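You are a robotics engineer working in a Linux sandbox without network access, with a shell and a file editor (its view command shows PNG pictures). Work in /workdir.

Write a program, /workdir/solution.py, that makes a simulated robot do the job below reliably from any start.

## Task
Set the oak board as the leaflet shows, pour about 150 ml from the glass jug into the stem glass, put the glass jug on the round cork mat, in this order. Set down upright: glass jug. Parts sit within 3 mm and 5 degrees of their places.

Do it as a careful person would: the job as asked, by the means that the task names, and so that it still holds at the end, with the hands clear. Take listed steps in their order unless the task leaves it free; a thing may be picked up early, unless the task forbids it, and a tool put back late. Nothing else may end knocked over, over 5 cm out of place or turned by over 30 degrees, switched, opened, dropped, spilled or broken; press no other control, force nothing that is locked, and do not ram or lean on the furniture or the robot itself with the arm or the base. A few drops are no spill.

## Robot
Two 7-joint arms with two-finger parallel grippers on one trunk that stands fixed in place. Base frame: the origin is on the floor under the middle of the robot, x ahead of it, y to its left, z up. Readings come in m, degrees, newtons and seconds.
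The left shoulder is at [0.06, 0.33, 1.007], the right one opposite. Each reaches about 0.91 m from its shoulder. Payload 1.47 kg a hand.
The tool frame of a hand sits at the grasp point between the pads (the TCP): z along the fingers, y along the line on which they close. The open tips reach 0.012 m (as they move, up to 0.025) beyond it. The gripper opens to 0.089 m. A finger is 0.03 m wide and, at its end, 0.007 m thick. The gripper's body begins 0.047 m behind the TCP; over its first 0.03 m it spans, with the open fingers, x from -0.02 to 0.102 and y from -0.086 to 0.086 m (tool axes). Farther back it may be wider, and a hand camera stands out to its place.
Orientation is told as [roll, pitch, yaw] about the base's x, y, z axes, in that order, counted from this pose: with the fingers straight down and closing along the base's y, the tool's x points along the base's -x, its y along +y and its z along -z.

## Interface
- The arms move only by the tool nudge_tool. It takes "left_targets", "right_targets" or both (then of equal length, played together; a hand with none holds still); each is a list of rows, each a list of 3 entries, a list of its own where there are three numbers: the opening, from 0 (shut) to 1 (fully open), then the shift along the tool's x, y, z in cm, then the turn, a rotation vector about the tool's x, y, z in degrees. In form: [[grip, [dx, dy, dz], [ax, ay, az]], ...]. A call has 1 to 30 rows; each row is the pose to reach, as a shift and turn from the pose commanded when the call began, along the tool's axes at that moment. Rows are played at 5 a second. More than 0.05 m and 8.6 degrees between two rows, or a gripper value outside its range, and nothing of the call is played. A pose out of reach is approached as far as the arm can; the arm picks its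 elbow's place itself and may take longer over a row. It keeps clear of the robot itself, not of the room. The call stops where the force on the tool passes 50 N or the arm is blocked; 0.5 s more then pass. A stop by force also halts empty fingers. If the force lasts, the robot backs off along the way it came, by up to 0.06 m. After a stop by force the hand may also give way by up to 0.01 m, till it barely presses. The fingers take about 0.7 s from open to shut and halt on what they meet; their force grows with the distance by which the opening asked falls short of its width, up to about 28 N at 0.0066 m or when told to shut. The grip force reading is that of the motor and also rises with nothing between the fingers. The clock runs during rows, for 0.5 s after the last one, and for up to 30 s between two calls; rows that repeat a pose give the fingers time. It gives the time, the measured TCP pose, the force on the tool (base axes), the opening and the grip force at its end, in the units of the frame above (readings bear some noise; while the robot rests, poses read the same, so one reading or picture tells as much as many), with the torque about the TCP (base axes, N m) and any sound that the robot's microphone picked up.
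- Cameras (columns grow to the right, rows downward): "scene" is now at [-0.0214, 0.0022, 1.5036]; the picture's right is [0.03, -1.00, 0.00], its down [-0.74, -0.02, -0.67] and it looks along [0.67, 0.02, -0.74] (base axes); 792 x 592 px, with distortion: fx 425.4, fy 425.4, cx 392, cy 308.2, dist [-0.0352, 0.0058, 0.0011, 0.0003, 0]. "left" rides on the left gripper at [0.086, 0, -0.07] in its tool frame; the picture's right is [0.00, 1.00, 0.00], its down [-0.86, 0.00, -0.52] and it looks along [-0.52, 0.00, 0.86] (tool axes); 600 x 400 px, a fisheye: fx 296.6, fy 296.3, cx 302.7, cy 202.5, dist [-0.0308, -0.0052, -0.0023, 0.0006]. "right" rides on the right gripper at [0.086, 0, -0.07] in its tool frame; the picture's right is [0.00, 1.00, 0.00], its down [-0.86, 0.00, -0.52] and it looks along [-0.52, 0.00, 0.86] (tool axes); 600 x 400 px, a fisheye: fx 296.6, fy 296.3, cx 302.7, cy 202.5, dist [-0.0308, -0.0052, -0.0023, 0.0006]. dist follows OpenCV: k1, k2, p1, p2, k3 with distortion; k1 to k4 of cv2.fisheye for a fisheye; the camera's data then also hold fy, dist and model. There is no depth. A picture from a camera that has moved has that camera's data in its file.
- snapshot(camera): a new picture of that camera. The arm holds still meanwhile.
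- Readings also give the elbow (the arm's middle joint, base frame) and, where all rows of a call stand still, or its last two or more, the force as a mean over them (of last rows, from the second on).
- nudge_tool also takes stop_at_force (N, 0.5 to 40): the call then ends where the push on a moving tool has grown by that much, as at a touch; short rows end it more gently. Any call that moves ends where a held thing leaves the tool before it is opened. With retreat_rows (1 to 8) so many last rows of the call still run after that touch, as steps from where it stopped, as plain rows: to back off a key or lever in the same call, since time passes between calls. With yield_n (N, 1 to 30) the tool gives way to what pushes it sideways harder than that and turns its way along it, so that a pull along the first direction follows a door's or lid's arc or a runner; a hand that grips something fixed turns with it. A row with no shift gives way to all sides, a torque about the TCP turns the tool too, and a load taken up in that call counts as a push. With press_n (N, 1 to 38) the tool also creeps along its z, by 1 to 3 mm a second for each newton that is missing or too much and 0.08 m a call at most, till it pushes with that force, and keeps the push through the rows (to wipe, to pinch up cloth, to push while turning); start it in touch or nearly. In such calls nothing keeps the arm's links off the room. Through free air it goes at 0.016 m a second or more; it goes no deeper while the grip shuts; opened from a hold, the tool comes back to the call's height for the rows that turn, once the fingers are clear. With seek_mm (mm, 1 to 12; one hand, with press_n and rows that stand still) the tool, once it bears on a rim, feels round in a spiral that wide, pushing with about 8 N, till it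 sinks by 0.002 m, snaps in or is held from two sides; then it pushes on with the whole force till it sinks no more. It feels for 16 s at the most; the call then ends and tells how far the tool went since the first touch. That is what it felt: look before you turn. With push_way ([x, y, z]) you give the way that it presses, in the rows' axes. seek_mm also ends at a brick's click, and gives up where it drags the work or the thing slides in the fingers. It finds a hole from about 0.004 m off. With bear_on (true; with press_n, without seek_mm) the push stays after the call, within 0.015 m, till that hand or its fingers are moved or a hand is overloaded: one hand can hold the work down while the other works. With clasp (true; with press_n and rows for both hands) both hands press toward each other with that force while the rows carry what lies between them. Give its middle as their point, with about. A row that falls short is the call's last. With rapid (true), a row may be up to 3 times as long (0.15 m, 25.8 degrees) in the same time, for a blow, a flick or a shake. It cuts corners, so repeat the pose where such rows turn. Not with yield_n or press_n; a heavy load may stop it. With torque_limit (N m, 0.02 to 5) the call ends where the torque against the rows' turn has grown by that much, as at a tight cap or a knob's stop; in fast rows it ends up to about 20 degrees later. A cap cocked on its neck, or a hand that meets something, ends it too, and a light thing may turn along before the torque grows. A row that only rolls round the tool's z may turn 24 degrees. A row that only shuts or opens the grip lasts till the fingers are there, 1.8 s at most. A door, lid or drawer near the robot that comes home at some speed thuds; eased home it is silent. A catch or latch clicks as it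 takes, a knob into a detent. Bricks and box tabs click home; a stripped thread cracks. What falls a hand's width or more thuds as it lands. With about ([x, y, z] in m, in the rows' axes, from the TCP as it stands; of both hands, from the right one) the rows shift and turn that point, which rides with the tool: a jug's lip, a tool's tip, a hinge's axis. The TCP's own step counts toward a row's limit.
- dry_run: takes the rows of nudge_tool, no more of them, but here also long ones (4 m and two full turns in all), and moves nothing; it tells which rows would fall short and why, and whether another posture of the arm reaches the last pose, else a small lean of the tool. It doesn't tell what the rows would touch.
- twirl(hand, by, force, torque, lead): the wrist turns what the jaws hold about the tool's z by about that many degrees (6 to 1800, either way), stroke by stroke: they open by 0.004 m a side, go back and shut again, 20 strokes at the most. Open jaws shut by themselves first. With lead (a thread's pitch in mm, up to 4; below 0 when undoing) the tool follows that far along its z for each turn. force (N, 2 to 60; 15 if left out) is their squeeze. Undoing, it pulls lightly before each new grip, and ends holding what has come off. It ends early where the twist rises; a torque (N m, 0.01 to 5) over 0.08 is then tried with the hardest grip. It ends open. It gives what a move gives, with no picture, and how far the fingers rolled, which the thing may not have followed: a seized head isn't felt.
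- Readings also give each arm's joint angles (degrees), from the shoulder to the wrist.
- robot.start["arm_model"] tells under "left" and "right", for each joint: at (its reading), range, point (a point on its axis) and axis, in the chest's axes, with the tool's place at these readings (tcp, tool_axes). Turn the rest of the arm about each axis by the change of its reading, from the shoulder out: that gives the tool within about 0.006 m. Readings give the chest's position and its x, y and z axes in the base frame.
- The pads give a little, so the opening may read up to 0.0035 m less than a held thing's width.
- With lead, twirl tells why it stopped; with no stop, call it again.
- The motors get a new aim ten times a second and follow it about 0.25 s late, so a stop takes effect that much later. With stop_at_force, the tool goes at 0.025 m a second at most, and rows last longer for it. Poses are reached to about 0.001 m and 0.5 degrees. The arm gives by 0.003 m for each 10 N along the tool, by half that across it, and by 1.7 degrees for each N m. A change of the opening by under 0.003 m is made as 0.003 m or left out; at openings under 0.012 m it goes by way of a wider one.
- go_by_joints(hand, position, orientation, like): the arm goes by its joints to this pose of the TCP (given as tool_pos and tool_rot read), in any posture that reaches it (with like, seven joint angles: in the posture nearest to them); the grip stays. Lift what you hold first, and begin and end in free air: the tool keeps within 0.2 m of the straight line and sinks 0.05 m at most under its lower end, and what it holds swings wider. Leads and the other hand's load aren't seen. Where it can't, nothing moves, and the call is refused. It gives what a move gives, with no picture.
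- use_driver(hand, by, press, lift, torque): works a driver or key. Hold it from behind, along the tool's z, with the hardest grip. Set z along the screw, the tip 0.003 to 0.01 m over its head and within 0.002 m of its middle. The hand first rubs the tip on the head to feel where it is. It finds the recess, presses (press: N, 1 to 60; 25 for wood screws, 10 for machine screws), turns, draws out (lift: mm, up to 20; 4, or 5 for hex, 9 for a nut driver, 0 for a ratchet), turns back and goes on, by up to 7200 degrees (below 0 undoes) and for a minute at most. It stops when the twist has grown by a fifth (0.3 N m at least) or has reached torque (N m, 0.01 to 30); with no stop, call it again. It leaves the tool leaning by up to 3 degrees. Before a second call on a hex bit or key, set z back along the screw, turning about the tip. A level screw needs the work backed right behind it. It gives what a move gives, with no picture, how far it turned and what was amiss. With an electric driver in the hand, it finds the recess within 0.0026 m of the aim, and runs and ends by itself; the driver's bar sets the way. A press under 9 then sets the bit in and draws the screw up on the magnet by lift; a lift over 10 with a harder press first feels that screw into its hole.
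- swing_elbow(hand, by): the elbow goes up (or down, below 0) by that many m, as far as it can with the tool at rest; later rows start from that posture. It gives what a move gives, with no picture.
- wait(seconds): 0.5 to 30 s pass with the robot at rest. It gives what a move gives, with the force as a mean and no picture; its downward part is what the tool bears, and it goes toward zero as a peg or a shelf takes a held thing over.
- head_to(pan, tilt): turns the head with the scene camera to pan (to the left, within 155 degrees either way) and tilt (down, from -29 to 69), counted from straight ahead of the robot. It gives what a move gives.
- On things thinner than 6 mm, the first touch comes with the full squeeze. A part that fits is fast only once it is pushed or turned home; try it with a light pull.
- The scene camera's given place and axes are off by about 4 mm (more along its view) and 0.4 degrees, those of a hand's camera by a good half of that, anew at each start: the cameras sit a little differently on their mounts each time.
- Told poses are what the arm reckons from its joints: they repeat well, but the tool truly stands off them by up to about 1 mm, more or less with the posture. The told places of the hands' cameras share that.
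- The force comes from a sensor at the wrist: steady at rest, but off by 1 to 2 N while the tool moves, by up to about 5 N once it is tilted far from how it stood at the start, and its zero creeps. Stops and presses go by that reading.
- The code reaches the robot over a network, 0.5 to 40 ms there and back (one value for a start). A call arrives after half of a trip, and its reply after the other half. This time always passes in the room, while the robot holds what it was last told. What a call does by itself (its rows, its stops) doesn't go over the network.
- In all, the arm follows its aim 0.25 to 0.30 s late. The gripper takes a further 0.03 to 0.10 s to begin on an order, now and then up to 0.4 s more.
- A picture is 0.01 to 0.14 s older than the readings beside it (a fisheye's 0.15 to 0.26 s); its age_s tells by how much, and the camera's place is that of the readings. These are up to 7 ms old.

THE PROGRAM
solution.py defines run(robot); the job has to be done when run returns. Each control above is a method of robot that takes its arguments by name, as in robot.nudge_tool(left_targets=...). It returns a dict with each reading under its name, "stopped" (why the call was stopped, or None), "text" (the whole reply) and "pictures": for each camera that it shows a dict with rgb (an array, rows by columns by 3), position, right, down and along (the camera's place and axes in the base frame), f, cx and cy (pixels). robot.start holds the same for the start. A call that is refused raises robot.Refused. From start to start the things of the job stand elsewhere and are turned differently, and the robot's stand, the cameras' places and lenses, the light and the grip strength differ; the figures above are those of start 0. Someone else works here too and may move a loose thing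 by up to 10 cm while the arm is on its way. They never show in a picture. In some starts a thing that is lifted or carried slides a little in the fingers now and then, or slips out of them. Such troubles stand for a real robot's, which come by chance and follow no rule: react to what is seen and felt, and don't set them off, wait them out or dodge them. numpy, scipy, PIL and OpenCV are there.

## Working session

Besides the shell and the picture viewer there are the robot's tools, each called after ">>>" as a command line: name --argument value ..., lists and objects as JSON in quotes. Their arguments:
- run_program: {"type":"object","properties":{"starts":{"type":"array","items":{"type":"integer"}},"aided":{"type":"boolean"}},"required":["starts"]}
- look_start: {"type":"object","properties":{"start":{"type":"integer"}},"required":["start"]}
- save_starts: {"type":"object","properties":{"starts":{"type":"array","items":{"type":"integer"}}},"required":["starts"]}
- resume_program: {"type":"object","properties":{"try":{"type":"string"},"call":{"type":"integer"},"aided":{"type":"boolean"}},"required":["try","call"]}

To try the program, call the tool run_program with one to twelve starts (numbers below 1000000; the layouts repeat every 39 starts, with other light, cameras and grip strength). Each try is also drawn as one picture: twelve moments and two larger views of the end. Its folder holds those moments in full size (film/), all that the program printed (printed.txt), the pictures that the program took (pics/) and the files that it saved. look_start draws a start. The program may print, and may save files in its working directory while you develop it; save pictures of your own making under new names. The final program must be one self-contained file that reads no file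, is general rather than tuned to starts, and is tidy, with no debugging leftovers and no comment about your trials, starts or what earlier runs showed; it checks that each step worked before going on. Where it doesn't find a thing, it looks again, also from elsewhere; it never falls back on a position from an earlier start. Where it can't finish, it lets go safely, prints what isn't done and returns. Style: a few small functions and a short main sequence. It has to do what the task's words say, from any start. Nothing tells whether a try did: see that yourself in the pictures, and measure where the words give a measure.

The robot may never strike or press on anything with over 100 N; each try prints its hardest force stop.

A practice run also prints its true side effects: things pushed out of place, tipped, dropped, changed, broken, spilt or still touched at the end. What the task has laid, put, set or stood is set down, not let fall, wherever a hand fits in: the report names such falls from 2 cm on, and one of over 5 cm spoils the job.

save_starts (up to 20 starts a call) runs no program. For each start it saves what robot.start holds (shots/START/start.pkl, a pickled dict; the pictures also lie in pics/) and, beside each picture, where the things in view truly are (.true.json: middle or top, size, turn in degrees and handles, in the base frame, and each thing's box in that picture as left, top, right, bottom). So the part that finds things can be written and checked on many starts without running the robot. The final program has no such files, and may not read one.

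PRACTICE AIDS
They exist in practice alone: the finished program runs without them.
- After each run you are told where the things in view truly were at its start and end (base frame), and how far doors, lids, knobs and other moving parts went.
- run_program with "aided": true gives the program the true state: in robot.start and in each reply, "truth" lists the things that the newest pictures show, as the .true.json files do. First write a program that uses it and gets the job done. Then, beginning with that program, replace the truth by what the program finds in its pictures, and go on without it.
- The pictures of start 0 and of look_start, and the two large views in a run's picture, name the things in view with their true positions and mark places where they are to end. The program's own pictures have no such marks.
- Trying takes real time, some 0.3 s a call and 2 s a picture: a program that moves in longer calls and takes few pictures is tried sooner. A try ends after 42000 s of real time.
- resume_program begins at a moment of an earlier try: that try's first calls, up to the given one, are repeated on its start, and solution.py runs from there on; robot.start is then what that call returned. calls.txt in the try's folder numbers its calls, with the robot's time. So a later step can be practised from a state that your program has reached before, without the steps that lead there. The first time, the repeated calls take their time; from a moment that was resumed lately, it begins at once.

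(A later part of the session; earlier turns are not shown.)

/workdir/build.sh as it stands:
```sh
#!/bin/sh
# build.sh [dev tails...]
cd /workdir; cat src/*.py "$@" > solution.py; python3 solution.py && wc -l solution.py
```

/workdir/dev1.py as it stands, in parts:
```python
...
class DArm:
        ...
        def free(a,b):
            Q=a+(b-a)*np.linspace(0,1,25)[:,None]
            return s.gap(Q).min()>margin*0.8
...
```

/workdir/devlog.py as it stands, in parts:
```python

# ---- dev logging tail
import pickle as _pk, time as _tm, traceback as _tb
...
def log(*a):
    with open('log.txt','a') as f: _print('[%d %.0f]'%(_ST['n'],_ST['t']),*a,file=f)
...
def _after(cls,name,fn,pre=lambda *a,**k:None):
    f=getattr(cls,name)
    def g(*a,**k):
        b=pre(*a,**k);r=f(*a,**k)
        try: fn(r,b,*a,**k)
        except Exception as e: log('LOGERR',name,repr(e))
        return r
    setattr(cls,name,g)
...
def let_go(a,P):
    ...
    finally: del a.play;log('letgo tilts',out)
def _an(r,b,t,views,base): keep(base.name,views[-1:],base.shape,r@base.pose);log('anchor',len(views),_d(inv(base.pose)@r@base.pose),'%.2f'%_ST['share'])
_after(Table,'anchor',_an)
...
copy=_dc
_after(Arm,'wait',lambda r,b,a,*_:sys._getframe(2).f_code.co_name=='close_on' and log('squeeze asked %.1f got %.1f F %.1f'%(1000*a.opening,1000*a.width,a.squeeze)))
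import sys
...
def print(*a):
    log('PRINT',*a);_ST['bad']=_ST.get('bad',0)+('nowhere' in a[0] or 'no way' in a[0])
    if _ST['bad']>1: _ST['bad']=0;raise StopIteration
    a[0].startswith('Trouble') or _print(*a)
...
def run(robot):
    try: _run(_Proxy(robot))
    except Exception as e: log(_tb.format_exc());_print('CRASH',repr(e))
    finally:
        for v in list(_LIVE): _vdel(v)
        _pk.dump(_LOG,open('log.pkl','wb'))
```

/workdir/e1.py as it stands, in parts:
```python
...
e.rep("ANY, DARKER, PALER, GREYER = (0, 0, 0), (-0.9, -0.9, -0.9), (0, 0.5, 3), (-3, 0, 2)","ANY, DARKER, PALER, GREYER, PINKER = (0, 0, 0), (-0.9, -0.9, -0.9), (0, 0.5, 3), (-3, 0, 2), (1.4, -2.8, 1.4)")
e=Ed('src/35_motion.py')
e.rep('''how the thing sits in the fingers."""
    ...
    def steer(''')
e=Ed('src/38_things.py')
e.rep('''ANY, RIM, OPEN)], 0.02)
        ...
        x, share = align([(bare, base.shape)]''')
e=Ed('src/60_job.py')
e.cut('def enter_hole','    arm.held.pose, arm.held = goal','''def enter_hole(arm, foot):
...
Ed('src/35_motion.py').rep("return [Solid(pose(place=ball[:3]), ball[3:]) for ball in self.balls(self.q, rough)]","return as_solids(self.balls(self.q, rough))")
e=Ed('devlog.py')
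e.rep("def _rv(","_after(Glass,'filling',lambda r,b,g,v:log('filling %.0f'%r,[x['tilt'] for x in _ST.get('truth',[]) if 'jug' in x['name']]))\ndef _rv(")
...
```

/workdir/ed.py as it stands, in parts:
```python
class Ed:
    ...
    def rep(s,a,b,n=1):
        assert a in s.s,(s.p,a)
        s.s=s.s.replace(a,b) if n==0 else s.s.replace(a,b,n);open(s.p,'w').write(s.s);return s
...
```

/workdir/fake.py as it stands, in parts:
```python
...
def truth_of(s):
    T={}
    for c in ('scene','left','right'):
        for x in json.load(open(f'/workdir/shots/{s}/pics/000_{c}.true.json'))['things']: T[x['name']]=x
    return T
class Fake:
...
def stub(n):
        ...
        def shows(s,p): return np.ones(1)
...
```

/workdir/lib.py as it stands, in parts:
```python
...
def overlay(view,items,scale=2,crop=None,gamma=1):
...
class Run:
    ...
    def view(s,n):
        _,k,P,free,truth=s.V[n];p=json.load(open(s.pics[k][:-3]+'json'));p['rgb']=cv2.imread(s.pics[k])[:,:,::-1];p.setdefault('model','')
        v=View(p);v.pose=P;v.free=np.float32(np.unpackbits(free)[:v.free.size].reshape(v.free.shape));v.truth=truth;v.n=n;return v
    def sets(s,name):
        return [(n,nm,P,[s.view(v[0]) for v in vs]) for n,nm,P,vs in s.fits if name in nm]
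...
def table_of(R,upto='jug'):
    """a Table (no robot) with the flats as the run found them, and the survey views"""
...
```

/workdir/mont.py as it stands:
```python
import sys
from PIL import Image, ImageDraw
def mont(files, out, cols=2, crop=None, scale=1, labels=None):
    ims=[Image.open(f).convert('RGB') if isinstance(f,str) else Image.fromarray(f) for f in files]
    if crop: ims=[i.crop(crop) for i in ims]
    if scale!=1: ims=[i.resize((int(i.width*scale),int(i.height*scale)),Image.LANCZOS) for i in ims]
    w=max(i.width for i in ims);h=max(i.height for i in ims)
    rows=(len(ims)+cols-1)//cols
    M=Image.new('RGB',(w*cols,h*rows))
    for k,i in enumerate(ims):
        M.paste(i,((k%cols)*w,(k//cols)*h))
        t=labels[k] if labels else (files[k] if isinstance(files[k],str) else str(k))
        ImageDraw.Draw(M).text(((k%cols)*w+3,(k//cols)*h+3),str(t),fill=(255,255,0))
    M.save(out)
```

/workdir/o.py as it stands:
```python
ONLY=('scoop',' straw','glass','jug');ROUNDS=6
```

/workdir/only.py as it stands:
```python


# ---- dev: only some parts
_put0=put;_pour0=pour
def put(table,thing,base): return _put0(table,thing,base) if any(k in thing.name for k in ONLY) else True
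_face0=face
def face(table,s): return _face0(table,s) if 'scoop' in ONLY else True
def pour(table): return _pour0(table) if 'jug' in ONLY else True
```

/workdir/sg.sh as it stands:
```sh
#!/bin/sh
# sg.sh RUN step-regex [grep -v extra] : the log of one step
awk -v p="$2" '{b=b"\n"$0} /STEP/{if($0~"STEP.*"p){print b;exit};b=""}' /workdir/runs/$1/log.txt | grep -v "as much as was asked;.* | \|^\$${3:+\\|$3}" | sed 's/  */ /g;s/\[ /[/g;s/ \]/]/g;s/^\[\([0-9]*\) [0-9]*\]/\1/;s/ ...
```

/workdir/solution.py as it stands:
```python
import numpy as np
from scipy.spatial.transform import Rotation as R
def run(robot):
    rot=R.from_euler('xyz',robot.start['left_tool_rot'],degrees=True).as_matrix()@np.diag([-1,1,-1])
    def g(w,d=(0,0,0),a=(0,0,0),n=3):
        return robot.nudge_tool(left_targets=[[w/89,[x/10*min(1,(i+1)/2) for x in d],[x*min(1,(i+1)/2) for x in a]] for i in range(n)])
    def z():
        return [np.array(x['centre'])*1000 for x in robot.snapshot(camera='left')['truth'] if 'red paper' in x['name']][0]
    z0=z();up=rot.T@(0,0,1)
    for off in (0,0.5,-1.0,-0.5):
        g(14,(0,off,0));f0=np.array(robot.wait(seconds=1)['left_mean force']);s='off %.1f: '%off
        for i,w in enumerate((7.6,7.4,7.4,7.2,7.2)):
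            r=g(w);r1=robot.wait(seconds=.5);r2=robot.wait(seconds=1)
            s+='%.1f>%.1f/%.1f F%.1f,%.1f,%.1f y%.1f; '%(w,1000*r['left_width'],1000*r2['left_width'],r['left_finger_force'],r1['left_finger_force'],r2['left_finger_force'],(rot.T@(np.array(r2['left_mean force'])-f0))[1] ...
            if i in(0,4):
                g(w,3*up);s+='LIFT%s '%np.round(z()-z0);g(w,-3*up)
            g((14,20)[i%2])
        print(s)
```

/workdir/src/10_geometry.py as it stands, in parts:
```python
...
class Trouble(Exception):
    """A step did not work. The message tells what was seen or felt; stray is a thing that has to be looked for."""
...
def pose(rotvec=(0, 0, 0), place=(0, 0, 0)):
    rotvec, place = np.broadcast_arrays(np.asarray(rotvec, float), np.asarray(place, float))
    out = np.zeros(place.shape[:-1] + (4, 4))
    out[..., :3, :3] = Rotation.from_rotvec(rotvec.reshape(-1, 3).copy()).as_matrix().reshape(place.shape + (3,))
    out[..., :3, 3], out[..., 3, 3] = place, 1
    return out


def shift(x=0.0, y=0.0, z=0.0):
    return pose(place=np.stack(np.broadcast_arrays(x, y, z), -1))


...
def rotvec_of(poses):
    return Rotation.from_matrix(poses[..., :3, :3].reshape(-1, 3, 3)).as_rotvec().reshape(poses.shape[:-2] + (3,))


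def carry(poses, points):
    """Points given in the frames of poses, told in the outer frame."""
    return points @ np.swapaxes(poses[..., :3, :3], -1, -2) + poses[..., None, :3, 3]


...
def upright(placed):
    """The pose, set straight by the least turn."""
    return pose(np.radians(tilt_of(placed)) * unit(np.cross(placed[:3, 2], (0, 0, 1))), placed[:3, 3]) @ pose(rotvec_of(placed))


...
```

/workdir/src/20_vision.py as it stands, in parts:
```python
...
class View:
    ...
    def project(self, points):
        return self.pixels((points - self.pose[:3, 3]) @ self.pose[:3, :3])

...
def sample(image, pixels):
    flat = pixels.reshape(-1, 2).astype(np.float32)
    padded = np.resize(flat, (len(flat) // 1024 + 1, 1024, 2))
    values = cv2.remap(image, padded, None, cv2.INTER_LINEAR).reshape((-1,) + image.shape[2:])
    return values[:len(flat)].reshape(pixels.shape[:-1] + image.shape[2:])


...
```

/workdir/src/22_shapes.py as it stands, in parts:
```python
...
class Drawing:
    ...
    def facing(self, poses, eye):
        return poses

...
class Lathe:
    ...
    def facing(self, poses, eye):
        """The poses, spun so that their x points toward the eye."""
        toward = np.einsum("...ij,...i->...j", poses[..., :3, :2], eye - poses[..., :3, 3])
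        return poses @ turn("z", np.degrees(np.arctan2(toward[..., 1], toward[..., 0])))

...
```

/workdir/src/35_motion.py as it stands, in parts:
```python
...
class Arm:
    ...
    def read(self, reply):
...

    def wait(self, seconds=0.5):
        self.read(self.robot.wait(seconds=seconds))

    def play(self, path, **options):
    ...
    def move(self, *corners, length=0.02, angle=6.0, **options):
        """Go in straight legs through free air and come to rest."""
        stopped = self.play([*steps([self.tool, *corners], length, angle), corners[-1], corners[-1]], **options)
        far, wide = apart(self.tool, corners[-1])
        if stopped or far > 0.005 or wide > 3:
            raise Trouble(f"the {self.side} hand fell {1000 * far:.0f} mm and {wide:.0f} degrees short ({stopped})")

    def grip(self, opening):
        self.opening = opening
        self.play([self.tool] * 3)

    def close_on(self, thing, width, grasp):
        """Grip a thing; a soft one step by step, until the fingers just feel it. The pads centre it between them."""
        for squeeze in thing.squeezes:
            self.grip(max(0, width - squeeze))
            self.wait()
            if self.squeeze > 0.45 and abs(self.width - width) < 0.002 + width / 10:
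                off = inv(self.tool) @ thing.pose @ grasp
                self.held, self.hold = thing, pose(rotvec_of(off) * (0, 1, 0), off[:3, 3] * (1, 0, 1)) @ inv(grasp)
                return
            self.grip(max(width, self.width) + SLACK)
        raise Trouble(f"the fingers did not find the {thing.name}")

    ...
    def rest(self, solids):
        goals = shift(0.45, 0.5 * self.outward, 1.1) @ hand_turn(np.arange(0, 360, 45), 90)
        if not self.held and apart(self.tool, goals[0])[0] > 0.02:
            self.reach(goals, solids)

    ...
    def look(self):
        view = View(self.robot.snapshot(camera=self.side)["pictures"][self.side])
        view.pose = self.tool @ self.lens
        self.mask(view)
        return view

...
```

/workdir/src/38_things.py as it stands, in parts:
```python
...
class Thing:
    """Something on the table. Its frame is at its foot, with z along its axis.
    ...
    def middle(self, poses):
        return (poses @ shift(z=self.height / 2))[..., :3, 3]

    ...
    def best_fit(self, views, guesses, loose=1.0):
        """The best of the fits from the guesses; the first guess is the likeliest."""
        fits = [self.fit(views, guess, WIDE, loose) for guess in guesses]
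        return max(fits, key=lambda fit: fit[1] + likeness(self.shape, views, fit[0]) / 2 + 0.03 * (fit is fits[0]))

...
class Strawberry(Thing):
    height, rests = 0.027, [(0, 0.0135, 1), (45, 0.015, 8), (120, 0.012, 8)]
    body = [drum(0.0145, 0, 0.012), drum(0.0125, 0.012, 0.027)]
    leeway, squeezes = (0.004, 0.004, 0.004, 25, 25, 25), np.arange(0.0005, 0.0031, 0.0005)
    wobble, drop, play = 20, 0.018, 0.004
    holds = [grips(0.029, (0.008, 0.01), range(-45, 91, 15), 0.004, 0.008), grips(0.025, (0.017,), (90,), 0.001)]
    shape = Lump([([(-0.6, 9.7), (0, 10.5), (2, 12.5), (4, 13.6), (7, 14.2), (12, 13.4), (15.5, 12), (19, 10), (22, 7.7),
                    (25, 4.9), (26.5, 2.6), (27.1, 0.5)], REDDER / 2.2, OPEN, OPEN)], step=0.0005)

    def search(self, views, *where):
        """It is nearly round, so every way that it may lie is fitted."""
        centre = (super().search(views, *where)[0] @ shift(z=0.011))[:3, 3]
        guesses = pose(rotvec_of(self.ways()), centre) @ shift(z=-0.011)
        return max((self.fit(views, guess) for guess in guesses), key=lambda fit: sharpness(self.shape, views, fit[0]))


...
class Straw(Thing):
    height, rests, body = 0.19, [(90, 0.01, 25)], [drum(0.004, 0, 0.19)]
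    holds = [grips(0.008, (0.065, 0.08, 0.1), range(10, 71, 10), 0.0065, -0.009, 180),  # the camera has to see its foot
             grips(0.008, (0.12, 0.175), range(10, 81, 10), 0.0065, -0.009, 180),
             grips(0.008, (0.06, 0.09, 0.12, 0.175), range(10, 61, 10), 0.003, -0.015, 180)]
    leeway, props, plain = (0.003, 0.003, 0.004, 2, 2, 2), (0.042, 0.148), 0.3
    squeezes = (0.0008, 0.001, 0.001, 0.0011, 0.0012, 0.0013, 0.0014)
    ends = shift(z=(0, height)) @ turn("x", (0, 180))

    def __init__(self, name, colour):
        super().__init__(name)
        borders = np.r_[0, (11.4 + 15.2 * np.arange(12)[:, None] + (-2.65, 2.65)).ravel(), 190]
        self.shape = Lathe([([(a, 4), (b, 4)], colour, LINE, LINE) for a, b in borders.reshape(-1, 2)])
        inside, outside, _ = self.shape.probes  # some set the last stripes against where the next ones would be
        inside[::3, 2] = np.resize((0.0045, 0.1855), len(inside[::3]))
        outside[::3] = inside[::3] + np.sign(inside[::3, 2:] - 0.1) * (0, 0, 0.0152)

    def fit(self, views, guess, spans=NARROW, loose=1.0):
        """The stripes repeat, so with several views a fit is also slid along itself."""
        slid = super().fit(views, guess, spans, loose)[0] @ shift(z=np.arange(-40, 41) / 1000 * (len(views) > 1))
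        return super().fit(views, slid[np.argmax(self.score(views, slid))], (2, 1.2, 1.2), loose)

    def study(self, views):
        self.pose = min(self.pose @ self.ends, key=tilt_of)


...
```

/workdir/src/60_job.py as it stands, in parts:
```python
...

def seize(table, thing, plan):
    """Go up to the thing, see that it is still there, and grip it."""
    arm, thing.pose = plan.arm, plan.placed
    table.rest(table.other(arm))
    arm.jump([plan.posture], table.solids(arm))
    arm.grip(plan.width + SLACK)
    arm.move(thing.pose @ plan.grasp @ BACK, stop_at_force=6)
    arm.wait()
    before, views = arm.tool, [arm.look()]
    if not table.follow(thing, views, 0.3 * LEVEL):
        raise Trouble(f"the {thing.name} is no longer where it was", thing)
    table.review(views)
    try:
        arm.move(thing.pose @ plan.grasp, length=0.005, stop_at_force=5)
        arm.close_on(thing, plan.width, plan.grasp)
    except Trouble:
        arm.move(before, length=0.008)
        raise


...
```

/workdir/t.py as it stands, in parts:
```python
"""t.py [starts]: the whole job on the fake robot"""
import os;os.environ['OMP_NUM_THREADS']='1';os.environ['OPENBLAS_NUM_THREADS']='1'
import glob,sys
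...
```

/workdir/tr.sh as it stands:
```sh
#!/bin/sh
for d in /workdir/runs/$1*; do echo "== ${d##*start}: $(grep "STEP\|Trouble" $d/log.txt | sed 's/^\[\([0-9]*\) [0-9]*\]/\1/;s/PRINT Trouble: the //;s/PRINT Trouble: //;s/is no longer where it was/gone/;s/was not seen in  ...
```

```bash
cd /workdir && python3 - <<'E'
from ed import Ed
Ed('src/60_job.py').rep('''    seize(table, thing, plan)
    plan.arm.move(shift(z=0.02) @ plan.arm.tool, length=0.004)
    plan.arm.move(LIFT @ thing.pose @ plan.grasp, length=0.012)
''','''    """Grip the thing and lift it; of a softly held one, see that it comes along."""
    arm = plan.arm
    seize(table, thing, plan)
    arm.move(shift(z=0.015) @ arm.tool, length=0.004)
    if arm.opening:
        seen, _ = thing.best_fit([arm.look()], (arm.tool @ arm.hold, thing.pose), 0.3)
        if thing.middle(seen)[2] < thing.middle(thing.pose)[2] + 0.006:
            let_go(arm, thing.pose)
            raise Trouble(f"the {thing.name} did not come along")
    arm.move(LIFT @ thing.pose @ plan.grasp, length=0.012)
''')
Ed('src/35_motion.py').rep('''    def wait(self, seconds=0.5):
        self.read(self.robot.wait(seconds=seconds))
''','''    def wait(self):
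        """Come to rest. Gives the force of the grip."""
        self.read(self.robot.wait(seconds=0.5))
        return self.squeeze
''').rep('''        for squeeze in thing.squeezes:
            self.grip(max(0, width - squeeze))
            self.wait()
            if self.squeeze > 0.45 and abs''','''        for squeeze, enough in zip(thing.squeezes, np.linspace(0.65, 0.2, len(thing.squeezes))):
            self.grip(max(0, width - squeeze))
            if np.mean([self.wait() for _ in range(3)]) > enough and abs''')
Ed('src/38_things.py').rep("squeezes = (0.0008, 0.001, 0.001, 0.0011, 0.0012, 0.0013, 0.0014)","squeezes = (0.0006, 0.0006, 0.0007, 0.0007, 0.0008, 0.0008, 0.0008)").rep("np.arange(0.0005, 0.0031, 0.0005)","np.linspace(0.0007, 0.0025, 7)")
Ed('devlog.py').rep("""_after(Arm,'wait',lambda r,b,a,*_:sys._getframe(2).f_code.co_name=='close_on' and log('squeeze asked %.1f got %.1f F %.1f'%(1000*a.opening,1000*a.width,a.squeeze)))""",
"""_SQ=[]
def _sq(r,b,a):
    if 'close_on' in (sys._getframe(2).f_code.co_name,sys._getframe(3).f_code.co_name):
        _SQ.append(a.squeeze)
        if len(_SQ)==3: log('squeeze asked %.1f got %.1f F'%(1000*a.opening,1000*a.width),*_SQ);_SQ.clear()
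_after(Arm,'wait',_sq)""")
E
cat > td.py <<'E'
"""td.py start: the dev build (solution.py with devlog) on the fake robot: catches wrapper errors"""
import os,sys;os.environ['OMP_NUM_THREADS']='1'
src=open('/workdir/solution.py').read();i=src.index('# ---- dev');exec(compile(src[:i],'solution','exec'))
exec(open('/workdir/fake.py').read());n=int(sys.argv[1]);stub(n)
trace=lambda *a:[np.zeros((99,3)),np.zeros((99,2)),np.zeros((99,2)),np.zeros((99,3))]
exec(compile(src[i:],'tail','exec'))
os.chdir('/tmp');open('log.txt','w');r=Fake(n);rp=r.reply;TT=list(truth_of(n).values());r.reply=lambda:dict(rp(),truth=TT)
run(r);os.system("grep 'LOGERR\\|Trouble\\|Error\\|File' log.txt|cut -c1-150|uniq -f2|head -20;grep -c STEP.*True log.txt")
E
echo "ROUNDS=7" > o.py; ./build.sh o.py devlog.py; time python3 td.py 15
```

```text
1725 solution.py
  File "tail", line 141, in run
  File "solution", line 1574, in run
  File "tail", line 116, in persist
  File "solution", line 1549, in persist
  File "solution", line 1470, in put
  File "solution", line 1446, in fetch
  File "solution", line 1333, in take
  File "solution", line 1315, in seize
  File "<string>", line 55, in grip
TypeError: 'function' object is not subscriptable
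1
CRASH TypeError("'function' object is not subscriptable")
real	0m5.101s
user	0m4.874s
sys	0m0.220s
```

```bash
cd /workdir && sed -i 's/^run(r);/_Proxy.bw=r.bw;run(r);/' td.py; time python3 td.py 15
```

```text
[727 765] LOGERR anchor AttributeError("'NoneType' object has no attribute 'name'")
13
Done.
real	1m4.339s
user	1m2.982s
sys	0m1.352s
```

```bash
cd /workdir && sed -i "s/^def _an(r,b,t,views,base): keep/def _an(r,b,t,views,base):\n    if base: keep/" devlog.py && echo "ONLY=('scoop',' straw','glass','jug');ROUNDS=6" > o.py; ./build.sh only.py o.py devlog.py; python3 td.py 10
```

```text
1734 solution.py
13
Done.
```

>>> run_program --starts '[127,132]' --aided true

```text
start 127: the program ran to its end; ended at 2447 s after 2045 calls; force stops 0; side effects: none; picture: runs/037_start127/film.png
truly, at the start (base frame, m): oak board middle [0.642, -0.036, 0.752], turned -89.0 degrees; stem glass middle [0.713, 0.386, 0.833], turned 3.0 degrees; jar of sesame seeds middle [0.594, -0.41, 0.79], turned 103.0 degrees; jar of hemp seeds middle [0.339, -0.477, 0.76], turned 98.0 degrees; jar of chia seeds middle [0.597, -0.288, 0.79], turned 116.0 degrees; covered dish of goji berries middle [0.524, -0.309, 0.77], turned -69.0 degrees; garnish strawberry middle [0.618, -0.465, 0.761], turned -89.0 degrees; wooden seed scoop middle [0.436, -0.373, 0.762], turned 94.0 degrees; red paper straw middle [0.663, 0.221, 0.759], turned 93.0 degrees; green paper straw middle [0.661, 0.261, 0.759], turned 93.0 degrees; glass jug middle [0.579, 0.378, 0.808], turned 93.0 degrees; round cork mat top [0.441, 0.014, 0.748], turned -99.0 degrees
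truly, at the end (base frame, m): oak board middle [0.642, -0.036, 0.752], turned -89.0 degrees; stem glass middle [0.641, 0.063, 0.835], turned 169.0 degrees; jar of sesame seeds middle [0.594, -0.41, 0.79], turned 103.0 degrees; jar of hemp seeds middle [0.339, -0.477, 0.76], turned 98.0 degrees; jar of chia seeds middle [0.597, -0.288, 0.79], turned 116.0 degrees; covered dish of goji berries middle [0.524, -0.309, 0.77], turned -69.0 degrees; garnish strawberry middle [0.618, -0.465, 0.761], turned -89.0 degrees; wooden seed scoop middle [0.604, -0.034, 0.796], turned -88.0 degrees; red paper straw middle [0.743, 0.096, 0.744], turned 175.0 degrees; green paper straw middle [0.494, 0.003, 0.761], turned -66.0 degrees; glass jug middle [0.579, 0.379, 0.808], turned 95.0 degrees; round cork mat top [0.441, 0.014, 0.748], turned -99.0 degrees; dark grey board middle [0.528, -0.393, 0.749], turned -85.0 degrees; dark grey board middle [0.657, 0.322, 0.749], turned 3.0 degrees
FAILED put red straw
FAILED put green straw
FAILED put jug
Done.

start 132: the program ran to its end; ended at 2548 s after 2052 calls; force stops 0; side effects: none; picture: runs/037_start132/film.png
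truly, at the start (base frame, m): oak board middle [0.569, 0.011, 0.752], turned -87.0 degrees; stem glass middle [0.469, 0.448, 0.833], turned 53.0 degrees; jar of sesame seeds middle [0.525, -0.335, 0.79], turned 147.0 degrees; jar of hemp seeds middle [0.535, -0.263, 0.79], turned -73.0 degrees; jar of chia seeds middle [0.393, -0.388, 0.79], turned 32.0 degrees; covered dish of goji berries middle [0.447, -0.275, 0.77], turned -115.0 degrees; garnish strawberry middle [0.409, -0.179, 0.761], turned 92.0 degrees; wooden seed scoop middle [0.375, -0.268, 0.762], turned 90.0 degrees; red paper straw middle [0.561, 0.303, 0.759], turned 143.0 degrees; green paper straw middle [0.529, 0.327, 0.759], turned 143.0 degrees; glass jug middle [0.387, 0.341, 0.808], turned 143.0 degrees; round cork mat top [0.388, 0.014, 0.748], turned -75.0 degrees
truly, at the end (base frame, m): oak board middle [0.569, 0.011, 0.752], turned -87.0 degrees; stem glass middle [0.565, 0.111, 0.835], turned 40.0 degrees; jar of sesame seeds middle [0.525, -0.335, 0.79], turned 147.0 degrees; jar of hemp seeds middle [0.535, -0.263, 0.79], turned -73.0 degrees; jar of chia seeds middle [0.393, -0.388, 0.79], turned 32.0 degrees; covered dish of goji berries middle [0.447, -0.275, 0.77], turned -115.0 degrees; garnish strawberry middle [0.409, -0.179, 0.761], turned 92.0 degrees; wooden seed scoop middle [0.532, 0.014, 0.796], turned -88.0 degrees; red paper straw middle [0.613, 0.069, 0.844], turned 69.0 degrees; green paper straw middle [0.473, 0.459, 0.752], turned 6.0 degrees; glass jug middle [0.371, 0.026, 0.808], turned 59.0 degrees; round cork mat top [0.388, 0.014, 0.748], turned -75.0 degrees; dark grey board middle [0.481, 0.364, 0.749], turned 53.0 degrees; dark grey board middle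 [0.466, -0.294, 0.749], turned -88.0 degrees
FAILED put red straw
FAILED put green straw
Done.
```

```bash
cd /workdir && ./tr.sh 037
```

```text
== 127: ; 361 red straw does not go down; 653 red straw did not come along; 829 no way to take the red straw; 829 STEP put red straw False; 1458 left hand fell 35 mm and 0 degrees short (stopped in ro; 1583 STEP put green straw False; 1830 jug does not go downx6; 1990 STEP put jug False
== 132: ; 1061 STEP put red straw False; 1564 green straw did not come along; 1758 fingers did not find the green straw; 1818 green straw did not come along; 1818 STEP put green straw False
```

```bash
cd /workdir; W=125 ./sg.sh 037_start127 "red straw" "anchor\|follow" | head -70
```

```text
252 find red straw + 0.75 0.54 err [-0.1 1. 0.] tilt 89.9/90
252 plan red straw cost 3.37 left 0.008 pitch 30 camup -0.9 z 0.101 [12. 11. -1. 126. -27. 15. 38.]
264 squeeze asked 7.4 got 7.7 F 0.7 0.2 1.2
265 closed 7.7 F 1.2
287 watch [0.9 2.2 0.2] 0.5deg sh 0.55 err [1.4 2. 0.5] tilt 0.3/180 side 0.7 0.30
293 watch [0.8 1.9 0.3] 0.3deg sh 0.56 err [0.8 2.1 0.8] tilt 0.3/179 
297 watch [0.5 0.5 -0.1] 0.5deg sh 0.53 err [1.2 2.2 0.9] tilt 0.6/180 
303 watch [0.1 0.1 2.8] 0.1deg sh 0.57 err [1.1 2.1 0.5] tilt 0.7/180 SLID [-2. -1. -2.] 
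303 DIP False [0.3 -0.1 0.3] slide 2.8
309 watch [-0.4 -0.3 2.7] 0.3deg sh 0.55 err [0.8 1.2 0.8] tilt 0.4/180 SLID [-4. -0. -2.] 
309 DIP False [-0.1 -0.3 0.7] slide 2.7
315 watch [-0.4 -0.4 2.2] 0.8deg sh 0.52 err [1.7 1.7 0.8] tilt 0.5/179 SLID [-6. -0. -3.] 
315 DIP False [-0.2 -0.4 0.7] slide 2.2
321 watch [0.6 0.3 2.9] 0.3deg sh 0.53 err [1.3 1.2 0.6] tilt 0.2/179 SLID [-9. -0. -4.] 
321 DIP False [0.5 0.5 0.4] slide 2.9
327 watch [-0.8 -0.5 3.5] 0.7deg sh 0.56 err [1.3 1.9 0.8] tilt 0.9/179 SLID [-12. -1. -6.] 
327 DIP False [-0.3 -0.2 0.6] slide 3.5
333 watch [0.2 0.1 3.7] 0.3deg sh 0.51 err [1.2 1.9 0.8] tilt 1.0/178 SLID [-16. -1. -8.] 
333 DIP False [0.6 -0.3 0.6] slide 3.7
339 watch [1.2 0. 1.8] 0.8deg sh 0.53 err [1.1 1.6 1.] tilt 0.9/178 SLID [-17. -0. -8.] 
339 DIP False [1.3 -0. 0.8] slide 1.8
345 watch [-0.2 -0.1 3.5] 0.5deg sh 0.51 err [1.5 1.6 0.8] tilt 1.1/178 SLID [-20. 0. -10.] 
345 DIP False [0.1 -0.2 0.7] slide 3.5
351 watch [0.4 0.2 0.] 0.4deg sh 0.54 err [1.4 1.4 0.9] tilt 1.0/179 SLID [-20. 0. -10.] 
355 watch [0.1 -0.1 -0.] 0.1deg sh 0.52 err [0.7 2.1 1.2] tilt 1.0/179 SLID [-20. -1. -10.] 
355 DIP + [0.8 -0.1 -5.] slide -0.0
355 ENTER +
359 steer off [-0.2 -0.7 10.4] [-0.17, 0.41, 0.64]
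361 steer off [0.3 -0.7 10.] [-0.35, 0.41, -0.21]
361 T: the red straw does not go down
381 watch [0.3 0.2 2.1] 0.7deg sh 0.59 err [-0.5 0.4 -1.] tilt 90.3/90 SLID [-20. 0. -10.] side 1.0 0.33
386 steer off [0.5 0. -0.1] [-0.45, 0.24, -0.33]
395 letgo tilts [[90], [90], [90], [90], [90]]
405 find red straw + 0.78 0.58 err [0.2 0.1 0.3] tilt 90.3/90
405 plan red straw cost 3.63 left 0.008 pitch 60 camup -0.5 z 0.186 [27. 18. 6. 156. 39. -56. -6.]
418 squeeze asked 7.4 got 7.9 F 0.1 0.0 0.1
423 squeeze asked 7.4 got 7.7 F 0.1 0.2 0.1
428 squeeze asked 7.3 got 7.7 F 0.2 0.1 0.2
433 squeeze asked 7.3 got 7.3 F 0.2 0.4 0.3
438 squeeze asked 7.2 got 7.3 F 1.1 0.5 1.5
439 closed 7.3 F 1.5
461 watch [2.7 0.3 -1.8] 1.2deg sh 0.45 err [0.4 -0.2 -0.8] tilt 1.3/179 side 0.9 0.26
467 watch [3.3 1.5 -2.2] 1.7deg sh 0.45 err [1.5 0.3 -0.5] tilt 1.5/180 
471 watch [-0.7 0.1 0.5] 0.5deg sh 0.45 err [0.3 1.1 0.1] tilt 0.4/179 
477 watch [0.3 -0.4 1.2] 0.3deg sh 0.49 err [0.1 0.2 -0.9] tilt 0.7/179 
477 DIP False [0.8 -0.3 0.8] slide 1.2
483 watch [1.7 1.5 2.6] 0.6deg sh 0.54 err [1. 1.6 -0.7] tilt 0.4/179 SLID [-3. -1. -2.] 
483 DIP False [2. 1.7 1.] slide 2.6
489 watch [0.8 0.1 2.6] 0.2deg sh 0.52 err [1.2 1.8 -0.5] tilt 0.7/179 SLID [-4. -1. -4.] 
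489 DIP False [0.1 0.4 0.2] slide 2.6
495 watch [-1.5 -1.3 2.] 0.8deg sh 0.56 err [1.1 1.2 -0.7] tilt 0.7/179 SLID [-5. -1. -7.] 
495 DIP False [-0.9 -1.3 1.] slide 2.0
501 watch [1.6 1.3 1.8] 0.8deg sh 0.52 err [1. 1.7 -1.] tilt 0.6/179 SLID [-7. -0. -8.] 
501 DIP False [1.8 1.7 0.7] slide 1.8
507 watch [0.4 0. 2.7] 0.1deg sh 0.56 err [1.6 1.7 -0.5] tilt 0.7/179 SLID [-8. -1. -10.] 
507 DIP False [0.3 0. 0.2] slide 2.7
513 watch [-0.4 -0.2 2.] 0.4deg sh 0.54 err [1.8 2.5 -0.9] tilt 0.4/179 SLID [-9. -2. -12.] 
513 DIP False [0.2 0.3 -0.2] slide 2.0
519 watch [0.8 0.3 2.8] 0.1deg sh 0.55 err [2.6 2.9 -0.8] tilt 0.5/179 SLID [-11. -2. -14.] 
519 DIP False [0.7 0.2 -0.1] slide 2.8
525 watch [0.8 -0.1 2.1] 0.3deg sh 0.54 err [2.8 3. -0.7] tilt 0.8/179 SLID [-12. -2. -16.] 
525 DIP False [0.7 -0.3 -0.] slide 2.1
531 watch [0.8 -0.9 2.3] 0.5deg sh 0.56 err [2.3 2.8 -0.8] tilt 1.2/178 SLID [-14. -1. -17.] 
531 DIP False [0.6 -0.6 -0.1] slide 2.3
537 watch [0.4 -1.1 2.9] 0.4deg sh 0.56 err [2.2 2.4 -0.7] tilt 1.5/178 SLID [-15. -1. -20.] 
537 DIP False [0.1 -0.7 0.] slide 2.9
543 watch [0.2 -0.4 0.9] 0.2deg sh 0.54 err [2.2 2. -1.] tilt 1.7/178 SLID [-16. -1. -21.] 
543 DIP False [0.6 -0.6 0.7] slide 0.9
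543 ENTER False
565 watch ADOPT [3.4 3.7 -3.] 1.8deg sh 0.52 err [0.9 -0. -0.6] tilt 89.0/90 SLID [-16. 0. -21.] side 0.7 0.41
```

```bash
cd /workdir && W=125 ./sg.sh 037_start132 "red straw" "anchor\|follow" | head -48
```

```text
263 find red straw + 0.73 0.54 err [-0.2 -1.2 -1.] tilt 90.1/90
263 plan red straw cost 2.98 left 0.008 pitch 50 camup -0.6 z 0.108 [-18. 53. 4. 58. 27. 109. -142.]
274 squeeze asked 7.4 got 7.5 F 0.1 0.0 0.6
279 squeeze asked 7.4 got 7.2 F 1.1 1.5 0.8
280 closed 7.2 F 0.8
304 watch [-0.1 0.4 0.4] 0.6deg sh 0.56 err [0.5 0.4 -0.6] tilt 0.4/0 side 0.9 0.30
310 watch [-0.2 0.4 0.3] 0.6deg sh 0.54 err [0.7 0.9 0.] tilt 0.4/0 
314 watch [0. 0.1 0.] 0.1deg sh 0.52 err [0.6 1. 0.1] tilt 0.4/0 
320 watch [0.6 0.6 -0.] 0.4deg sh 0.55 err [0.6 0.5 -0.7] tilt 0.1/0 
324 watch [0.7 0.4 -0.] 0.7deg sh 0.50 err [0.5 1.1 -0.9] tilt 0.7/1 
324 DIP + [0.5 0.6 -9.3] slide -0.0
324 ENTER +
330 steer off [0.3 0.7 0.5] [-0.47, 0.65, 1.09]
339 letgo tilts [[1], [4], [8], [8], [8]]
348 not seated red straw [-0.8 -0.5 1.1] [-1.9 7.6 44.9] err [8.9 8.8 -0.5] tilt 0.0/8
348 plan red straw cost 2.48 left 0.008 pitch 70 camup -0.3 z 0.114 [36. 43. 7. 54. -28. 94. -53.]
360 squeeze asked 7.4 got 8.1 F 1.5 1.6 0.6
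361 closed 8.1 F 0.6
383 watch [0.4 -0. -0.] 0.5deg sh 0.58 err [-0.2 -0.5 0.5] tilt 0.7/0 side 0.9 0.31
389 watch [0.6 0.4 0.3] 1.0deg sh 0.58 err [-0.7 -1.1 0.1] tilt 0.4/1 
393 watch [0. 0.1 -0.4] 0.3deg sh 0.56 err [-0.6 -0.6 -0.2] tilt 0.1/1 
399 watch [0.2 0.1 -0.1] 0.1deg sh 0.53 err [-0.2 -0.2 -0.2] tilt 0.1/1 
403 watch [0.3 0.9 15.2] 0.8deg sh 0.58 err [-0.7 -0.8 15.5] tilt 0.8/1 
403 DIP False [0.7 0.6 6.1] slide 15.1
409 watch [0.2 0.1 4.8] 0.7deg sh 0.59 err [-0.8 -2. 15.7] tilt 1.4/0 SLID [-2. 0. -3.] 
409 DIP False [-0.1 0.4 2.3] slide 4.8
415 watch [0.4 0.8 4.9] 0.4deg sh 0.61 err [-1. -1.1 15.3] tilt 1.8/1 SLID [-3. 0. -9.] 
415 DIP False [0.6 0.4 2.] slide 4.8
421 watch [0.2 1. 4.9] 0.2deg sh 0.55 err [-0.5 -0.6 15.1] tilt 1.9/1 SLID [-5. 0. -13.] 
421 DIP False [0.6 1. 1.8] slide 4.9
427 watch [0.1 0.1 0.3] 0.4deg sh 0.59 err [-1. -1.1 15.] tilt 2.3/1 SLID [-5. -0. -13.] 
427 DIP False [-0.2 0.1 1.7] slide 0.3
433 watch [0.7 1. -0.3] 0.3deg sh 0.58 err [-0.9 -1.3 15.] tilt 2.5/2 SLID [-6. 0. -13.] 
433 DIP False [0.6 0.6 1.8] slide -0.3
439 watch [0. 1. 0.1] 0.6deg sh 0.58 err [-1.1 -1.2 15.] tilt 3.0/2 SLID [-6. -0. -13.] 
439 DIP False [0.1 1.2 1.7] slide 0.0
445 watch [0.2 0.2 0.2] 0.4deg sh 0.58 err [-1.2 -1.6 15.] tilt 3.5/2 SLID [-6. 0. -13.] 
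445 DIP False [0. 0. 1.8] slide 0.1
451 watch [0.7 1.3 -0.2] 0.1deg sh 0.57 err [-1.2 -0.9 15.] tilt 3.5/3 SLID [-7. -0. -13.] 
451 DIP False [0.7 1.3 1.8] slide -0.3
457 watch [-0.2 0.3 -0.1] 0.4deg sh 0.56 err [-0.8 -1.1 14.8] tilt 3.4/3 SLID [-7. -0. -13.] 
457 DIP False [-0. 0.2 1.6] slide -0.1
463 watch [1.2 0.4 -0.1] 0.9deg sh 0.57 err [-1.1 -0.9 14.9] tilt 3.8/3 SLID [-7. -0. -12.] 
463 DIP False [1. 0.2 1.7] slide -0.1
469 watch [0.4 0.9 0.] 0.5deg sh 0.61 err [-0.8 -0.9 15.] tilt 4.3/4 SLID [-7. 0. -12.] 
469 DIP False [0.4 1.6 1.8] slide -0.0
469 ENTER False
492 watch ADOPT [1.3 1.3 -15.4] 0.7deg sh 0.53 err [-0.1 -0.7 0.] tilt 7.0/7 SLID [-8. -0. -11.] side 1.0 0.31
```

```bash
cd /workdir && grep -h "SEATS.* straw\|not seated.* straw" runs/0*/log.txt | grep -v berry | awk '{print $3,$NF}' | tr '\n' ';'; echo; W=125 ./sg.sh 037_start127 "red straw" | grep anchor | head -8; cat > wz.py <<'E'
"""wz.py RUN call...: the two watch views, zoomed on the hole"""
from lib import *
R=Run(sys.argv[1]);t,_=table_of(R);ims=[]
for n in map(int,sys.argv[2:]):
    w=[w for w in R.L['watch'] if w[0]==n][0];th=[p for p in t.loose if p.name==w[1]][0]
    bo=[f for f in R.fits if f[1]=='board' and f[0]<n and len(f[3])==1][-2][2]
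    for k,P,fr,hole in w[5]:
        v=R.view(k);v.pose=P;v.hole=hole;v.free[:]=1;s=7;im=overlay(v,[(th.shape,w[4]),(t.board.shape,bo)],s);c=np.int32((v.project(hole[0]+(0,0,.005))+.5)*s)
        ims.append(np.pad(im,((170,170),(170,170),(0,0)))[max(c[1],0):max(c[1],0)+340,max(c[0],0):max(c[0],0)+340])
n=int(sys.argv[2]);w=[w for w in R.L['watch'] if w[0]==n][0]
top=np.hstack([np.uint8(np.clip(R.view(k[0]).rgb,0,255)) for k in w[5]]);b=np.hstack(ims);top=cv2.resize(top,(b.shape[1],int(400*b.shape[1]/1200)))
cv2.imwrite('v/a.png',np.vstack([top,b])[:,:,::-1])
E
python3 wz.py 037_start127 297 303
```

```text
not straw;not straw;not straw;not straw;SEATS 0.0/180;not 0.0/178;not 0.1/9;not 0.1/8;not 0.1/8;not 0.0/173;SEATS 0.0/0;not 0.0/90;SEATS 0.0/180;not 0.1/173;not 0.1/173;not 0.0/8;not 0.0/8;not 0.0/10;not 0.0/8;not 0.0/9;
280 anchor 3 [-0.2 0.5 0.8] [-0. 0. 0.] 0.65
285 anchor 1 [-0.2 -0.3 0.3] [0.1 0.1 0.1] 0.77
454 anchor 3 [1.1 0.1 -0.1] [0. 0. -0.] 0.77
459 anchor 1 [0.4 0.2 -0.1] [0. 0. -0.] 0.87
691 anchor 3 [-0.4 0.8 -0.1] [-0. -0. -0.1] 0.75
696 anchor 1 [0. -0. -0.] [0. -0. 0.] 0.79
776 anchor 1 [0.3 0.7 0.3] [0. 0. -0.] 0.74
779 anchor 1 [-0.8 0.1 -0.8] [0. 0.1 0.1] 0.59
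```

View /workdir/v/a.png

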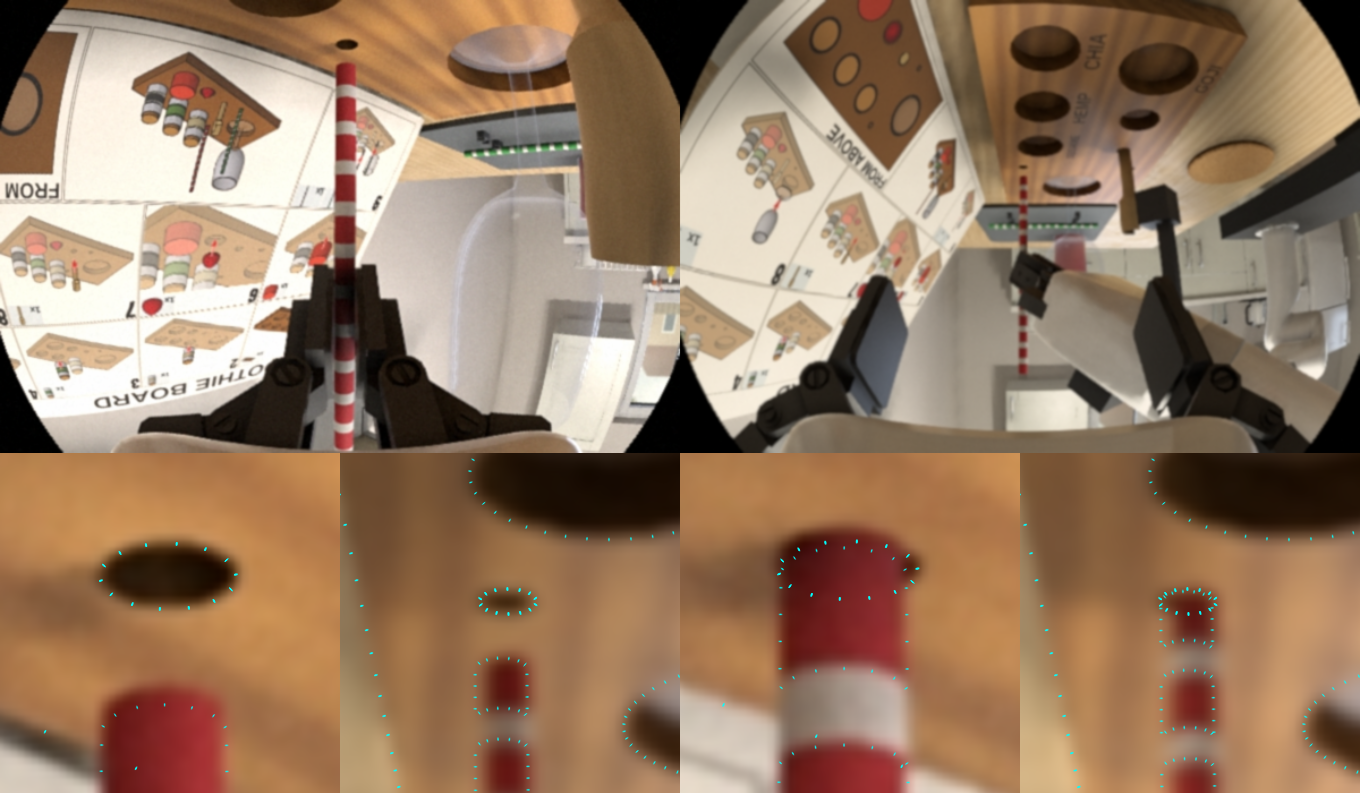

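```bash
cd /workdir
grep -h -A22 "red paper" shots/10/pics/000_scene.true.json | tr -d ' \n' | grep -o '"name":"redpaper[^}]*' | cut -c1-300; echo; cat > q.py <<'E'
from lib import *
# stripe borders along the near side, from two-view silhouettes only
for rn,ns in (('037_start127',(297,303,471)),('037_start132',(310,314,393))):
  R=Run(rn);th=Straw('red straw',REDDER)
  for n in ns:
    w=[w for w in R.L['watch'] if w[0]==n][0];k,P,fr,hole=w[5][0];v=R.view(k);v.pose=P
    F=th.shape.facing(w[4],P[:3,3]);z=np.arange(-5,195,.05);pts=carry(F,np.c_[0*z+.004,0*z,z/1000]);px=v.project(pts)
    c=sample(v.rgb,px);g=c[:,1];d=np.gradient(cv2.GaussianBlur(g[:,None],(1,0),0,sigmaY=8)[:,0])
    B=np.r_[0,(11.4+15.2*np.arange(12)[:,None]+(-2.65,2.65)).ravel(),190];out=[]
    for i,b in enumerate(B):
        m=abs(z-b)<2.5;j=np.argmax(d[m]*(1 if i%2 else -1))
        out.append('%.1f'%(z[m][j]-b) if v.shows(pts[m][j][None])[0] else '-')
    print(n,'eye',carry(inv(F),P[None,:3,3])[0]*1000,' '.join(out))
E
python3 q.py
```

```text
"name":"redpaperstraw","centre":[0.663,0.221,0.759],"size":[0.008,0.008,0.19],"yaw":93.0,"tilt":90,"foot_top_z":[0.754,0.764],"box":[286,279,293,333]

297 eye [125.123  -0.     63.489] -1.5 -0.2 -0.3 -0.1 -0.1 -0.0 0.0 0.0 -0.0 0.2 0.1 0.2 -0.1 0.1 -0.0 0.0 -0.0 -0.1 -0.1 - - - - - - -
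303 eye [125.253   0.     60.811] -1.7 -0.4 -0.4 -0.1 -0.2 0.1 -0.0 0.0 0.0 0.2 0.0 0.1 0.0 0.1 -0.0 -0.0 -0.2 -0.2 -0.3 - - - - - - -
471 eye [127.315   0.    205.351] -0.7 2.5 2.5 2.5 2.5 2.5 2.0 1.8 1.7 1.3 1.5 0.9 0.8 0.9 0.6 0.4 0.3 0.3 0.1 -0.0 -0.0 -0.2 -0.4 -0.5 -0.5 1.3
310 eye [131.837   0.    106.652] -0.8 0.0 0.2 -0.0 0.1 -0.1 -0.0 0.0 -0.1 0.0 -0.2 -0.1 0.0 0.0 -0.2 0.1 -0.1 0.1 -0.1 - - - - - - -
314 eye [131.79    0.    106.789] -0.8 -0.0 0.2 -0.0 0.1 -0.2 -0.0 0.0 -0.1 0.0 -0.2 -0.1 0.0 0.1 -0.1 0.1 -0.1 0.0 -0.1 - - - - - - -
393 eye [118.966   0.    153.272] 0.8 -0.6 -0.0 -0.4 0.1 -0.2 -0.1 0.0 0.2 0.1 -0.0 0.1 -0.1 -0.1 -0.1 -0.1 -0.1 -0.2 -0.4 - - - - - - -
```

```bash
cd /workdir; cat > q.py <<'E'
from lib import *
B=np.r_[0,(11.4+15.2*np.arange(12)[:,None]+(-2.65,2.65)).ravel(),190];th=Straw('red straw',REDDER)
def borders(v,P):
    F=th.shape.facing(P,v.pose[:3,3]);z=np.arange(-5,195,.05);pts=carry(F,np.c_[0*z+.004,0*z,z/1000]);px=v.project(pts)
    c=sample(v.rgb,px);g=c[:,1];d=np.gradient(cv2.GaussianBlur(g[:,None],(1,0),0,sigmaY=8)[:,0]);out=[]
    for i,b in enumerate(B):
        m=abs(z-b)<2.5;j=np.argmax(d[m]*(1 if i%2 else -1));out.append(z[m][j]-b if v.shows(pts[m][j][None])[0] else np.nan)
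    out=np.array(out);ok=np.isfinite(out);ok[[0,-1]]=False
    A=np.c_[B**0,B,B*B,np.arange(26)%2-.5];x=np.linalg.lstsq(A[ok],out[ok],rcond=None)[0];r=out-A@x
    return 'eye %s ends %.1f %.1f rms %.2f alt %.2f'%(np.round(carry(inv(F),v.pose[None,:3,3])[0,::2]*1000),r[0],r[-1],r[ok].std(),x[3])
for rn,ns in (('037_start127',(287,297,303)),('037_start132',(304,314))):
  R=Run(rn)
  for n in ns:
    w=[w for w in R.L['watch'] if w[0]==n][0];k,P,fr,hole=w[5][0];v=R.view(k);v.pose=P;print(n,borders(v,w[4]))
    a,sh=Thing.fit(th,[v],w[4],loose=2);k,P,fr,hole=w[5][1];h=R.view(k);h.pose=P;b,s2=Thing.fit(th,[h],w[4],loose=2)
    F=th.shape.facing(w[4],v.pose[:3,3]);E=np.outer((0,.19),(0,0,1));H=th.shape.facing(w[4],h.pose[:3,3])
    print('   own only',np.round(1000*(carry(inv(F)@a,E)-E).ravel(),1),'%.2f'%sh,'helper only',np.round(1000*(carry(inv(H)@b,E)-E).ravel(),1),'%.2f'%s2,'at %.0f'%np.degrees(rotvec_of(inv(F)@H)[2]))
  n,nm,P,V=[s for s in R.sets('red straw') if s[0]>240][1]
  for v in V: print(' lying',borders(v,P))
E
python3 q.py
```

```text
287 eye [125.  63.] ends -2.1 nan rms 0.10 alt 0.12
   own only [ 0.2  0.   0.  -0.3  0.   0. ] 0.60 helper only [-3.8 -0.7  0.  -2.5  0.   0. ] 0.55 at 43
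297 eye [125.  63.] ends -1.0 nan rms 0.06 alt 0.08
   own only [ 0.3 -0.   0.1 -0.6  0.4  0.1] 0.63 helper only [-3.7 -0.7 -0.  -2.6 -0.1 -0. ] 0.48 at 43
303 eye [125.  61.] ends -1.1 nan rms 0.04 alt 0.11
   own only [ 0.7 -0.1  0.  -1.2  0.5  0. ] 0.67 helper only [-2.9 -0.1 -0.2 -3.4 -0.  -0.2] 0.53 at 44
 lying eye [182. 354.] ends -2.7 -0.4 rms 0.54 alt -1.38
 lying eye [227.  42.] ends -2.9 0.5 rms 0.10 alt -0.07
 lying eye [227.  42.] ends -3.6 1.1 rms 0.08 alt -0.18
304 eye [132. 107.] ends -0.9 nan rms 0.09 alt 0.02
   own only [-0.9 -0.2 -0.   0.6 -0.4 -0. ] 0.58 helper only [-5.3  0.7  0.2 -1.9  1.3  0.2] 0.60 at -63
314 eye [132. 107.] ends -0.9 nan rms 0.09 alt 0.03
   own only [-0.8 -0.4 -0.1 -0.1 -0.  -0.1] 0.60 helper only [-5.2  0.8 -0.3 -3.1  1.4 -0.3] 0.60 at -63
 lying eye [136. -99.] ends -0.6 1.0 rms 0.41 alt -1.42
 lying eye [208. 205.] ends 0.3 2.5 rms 0.13 alt -0.31
 lying eye [315. 143.] ends -0.9 1.2 rms 0.14 alt -0.62
```

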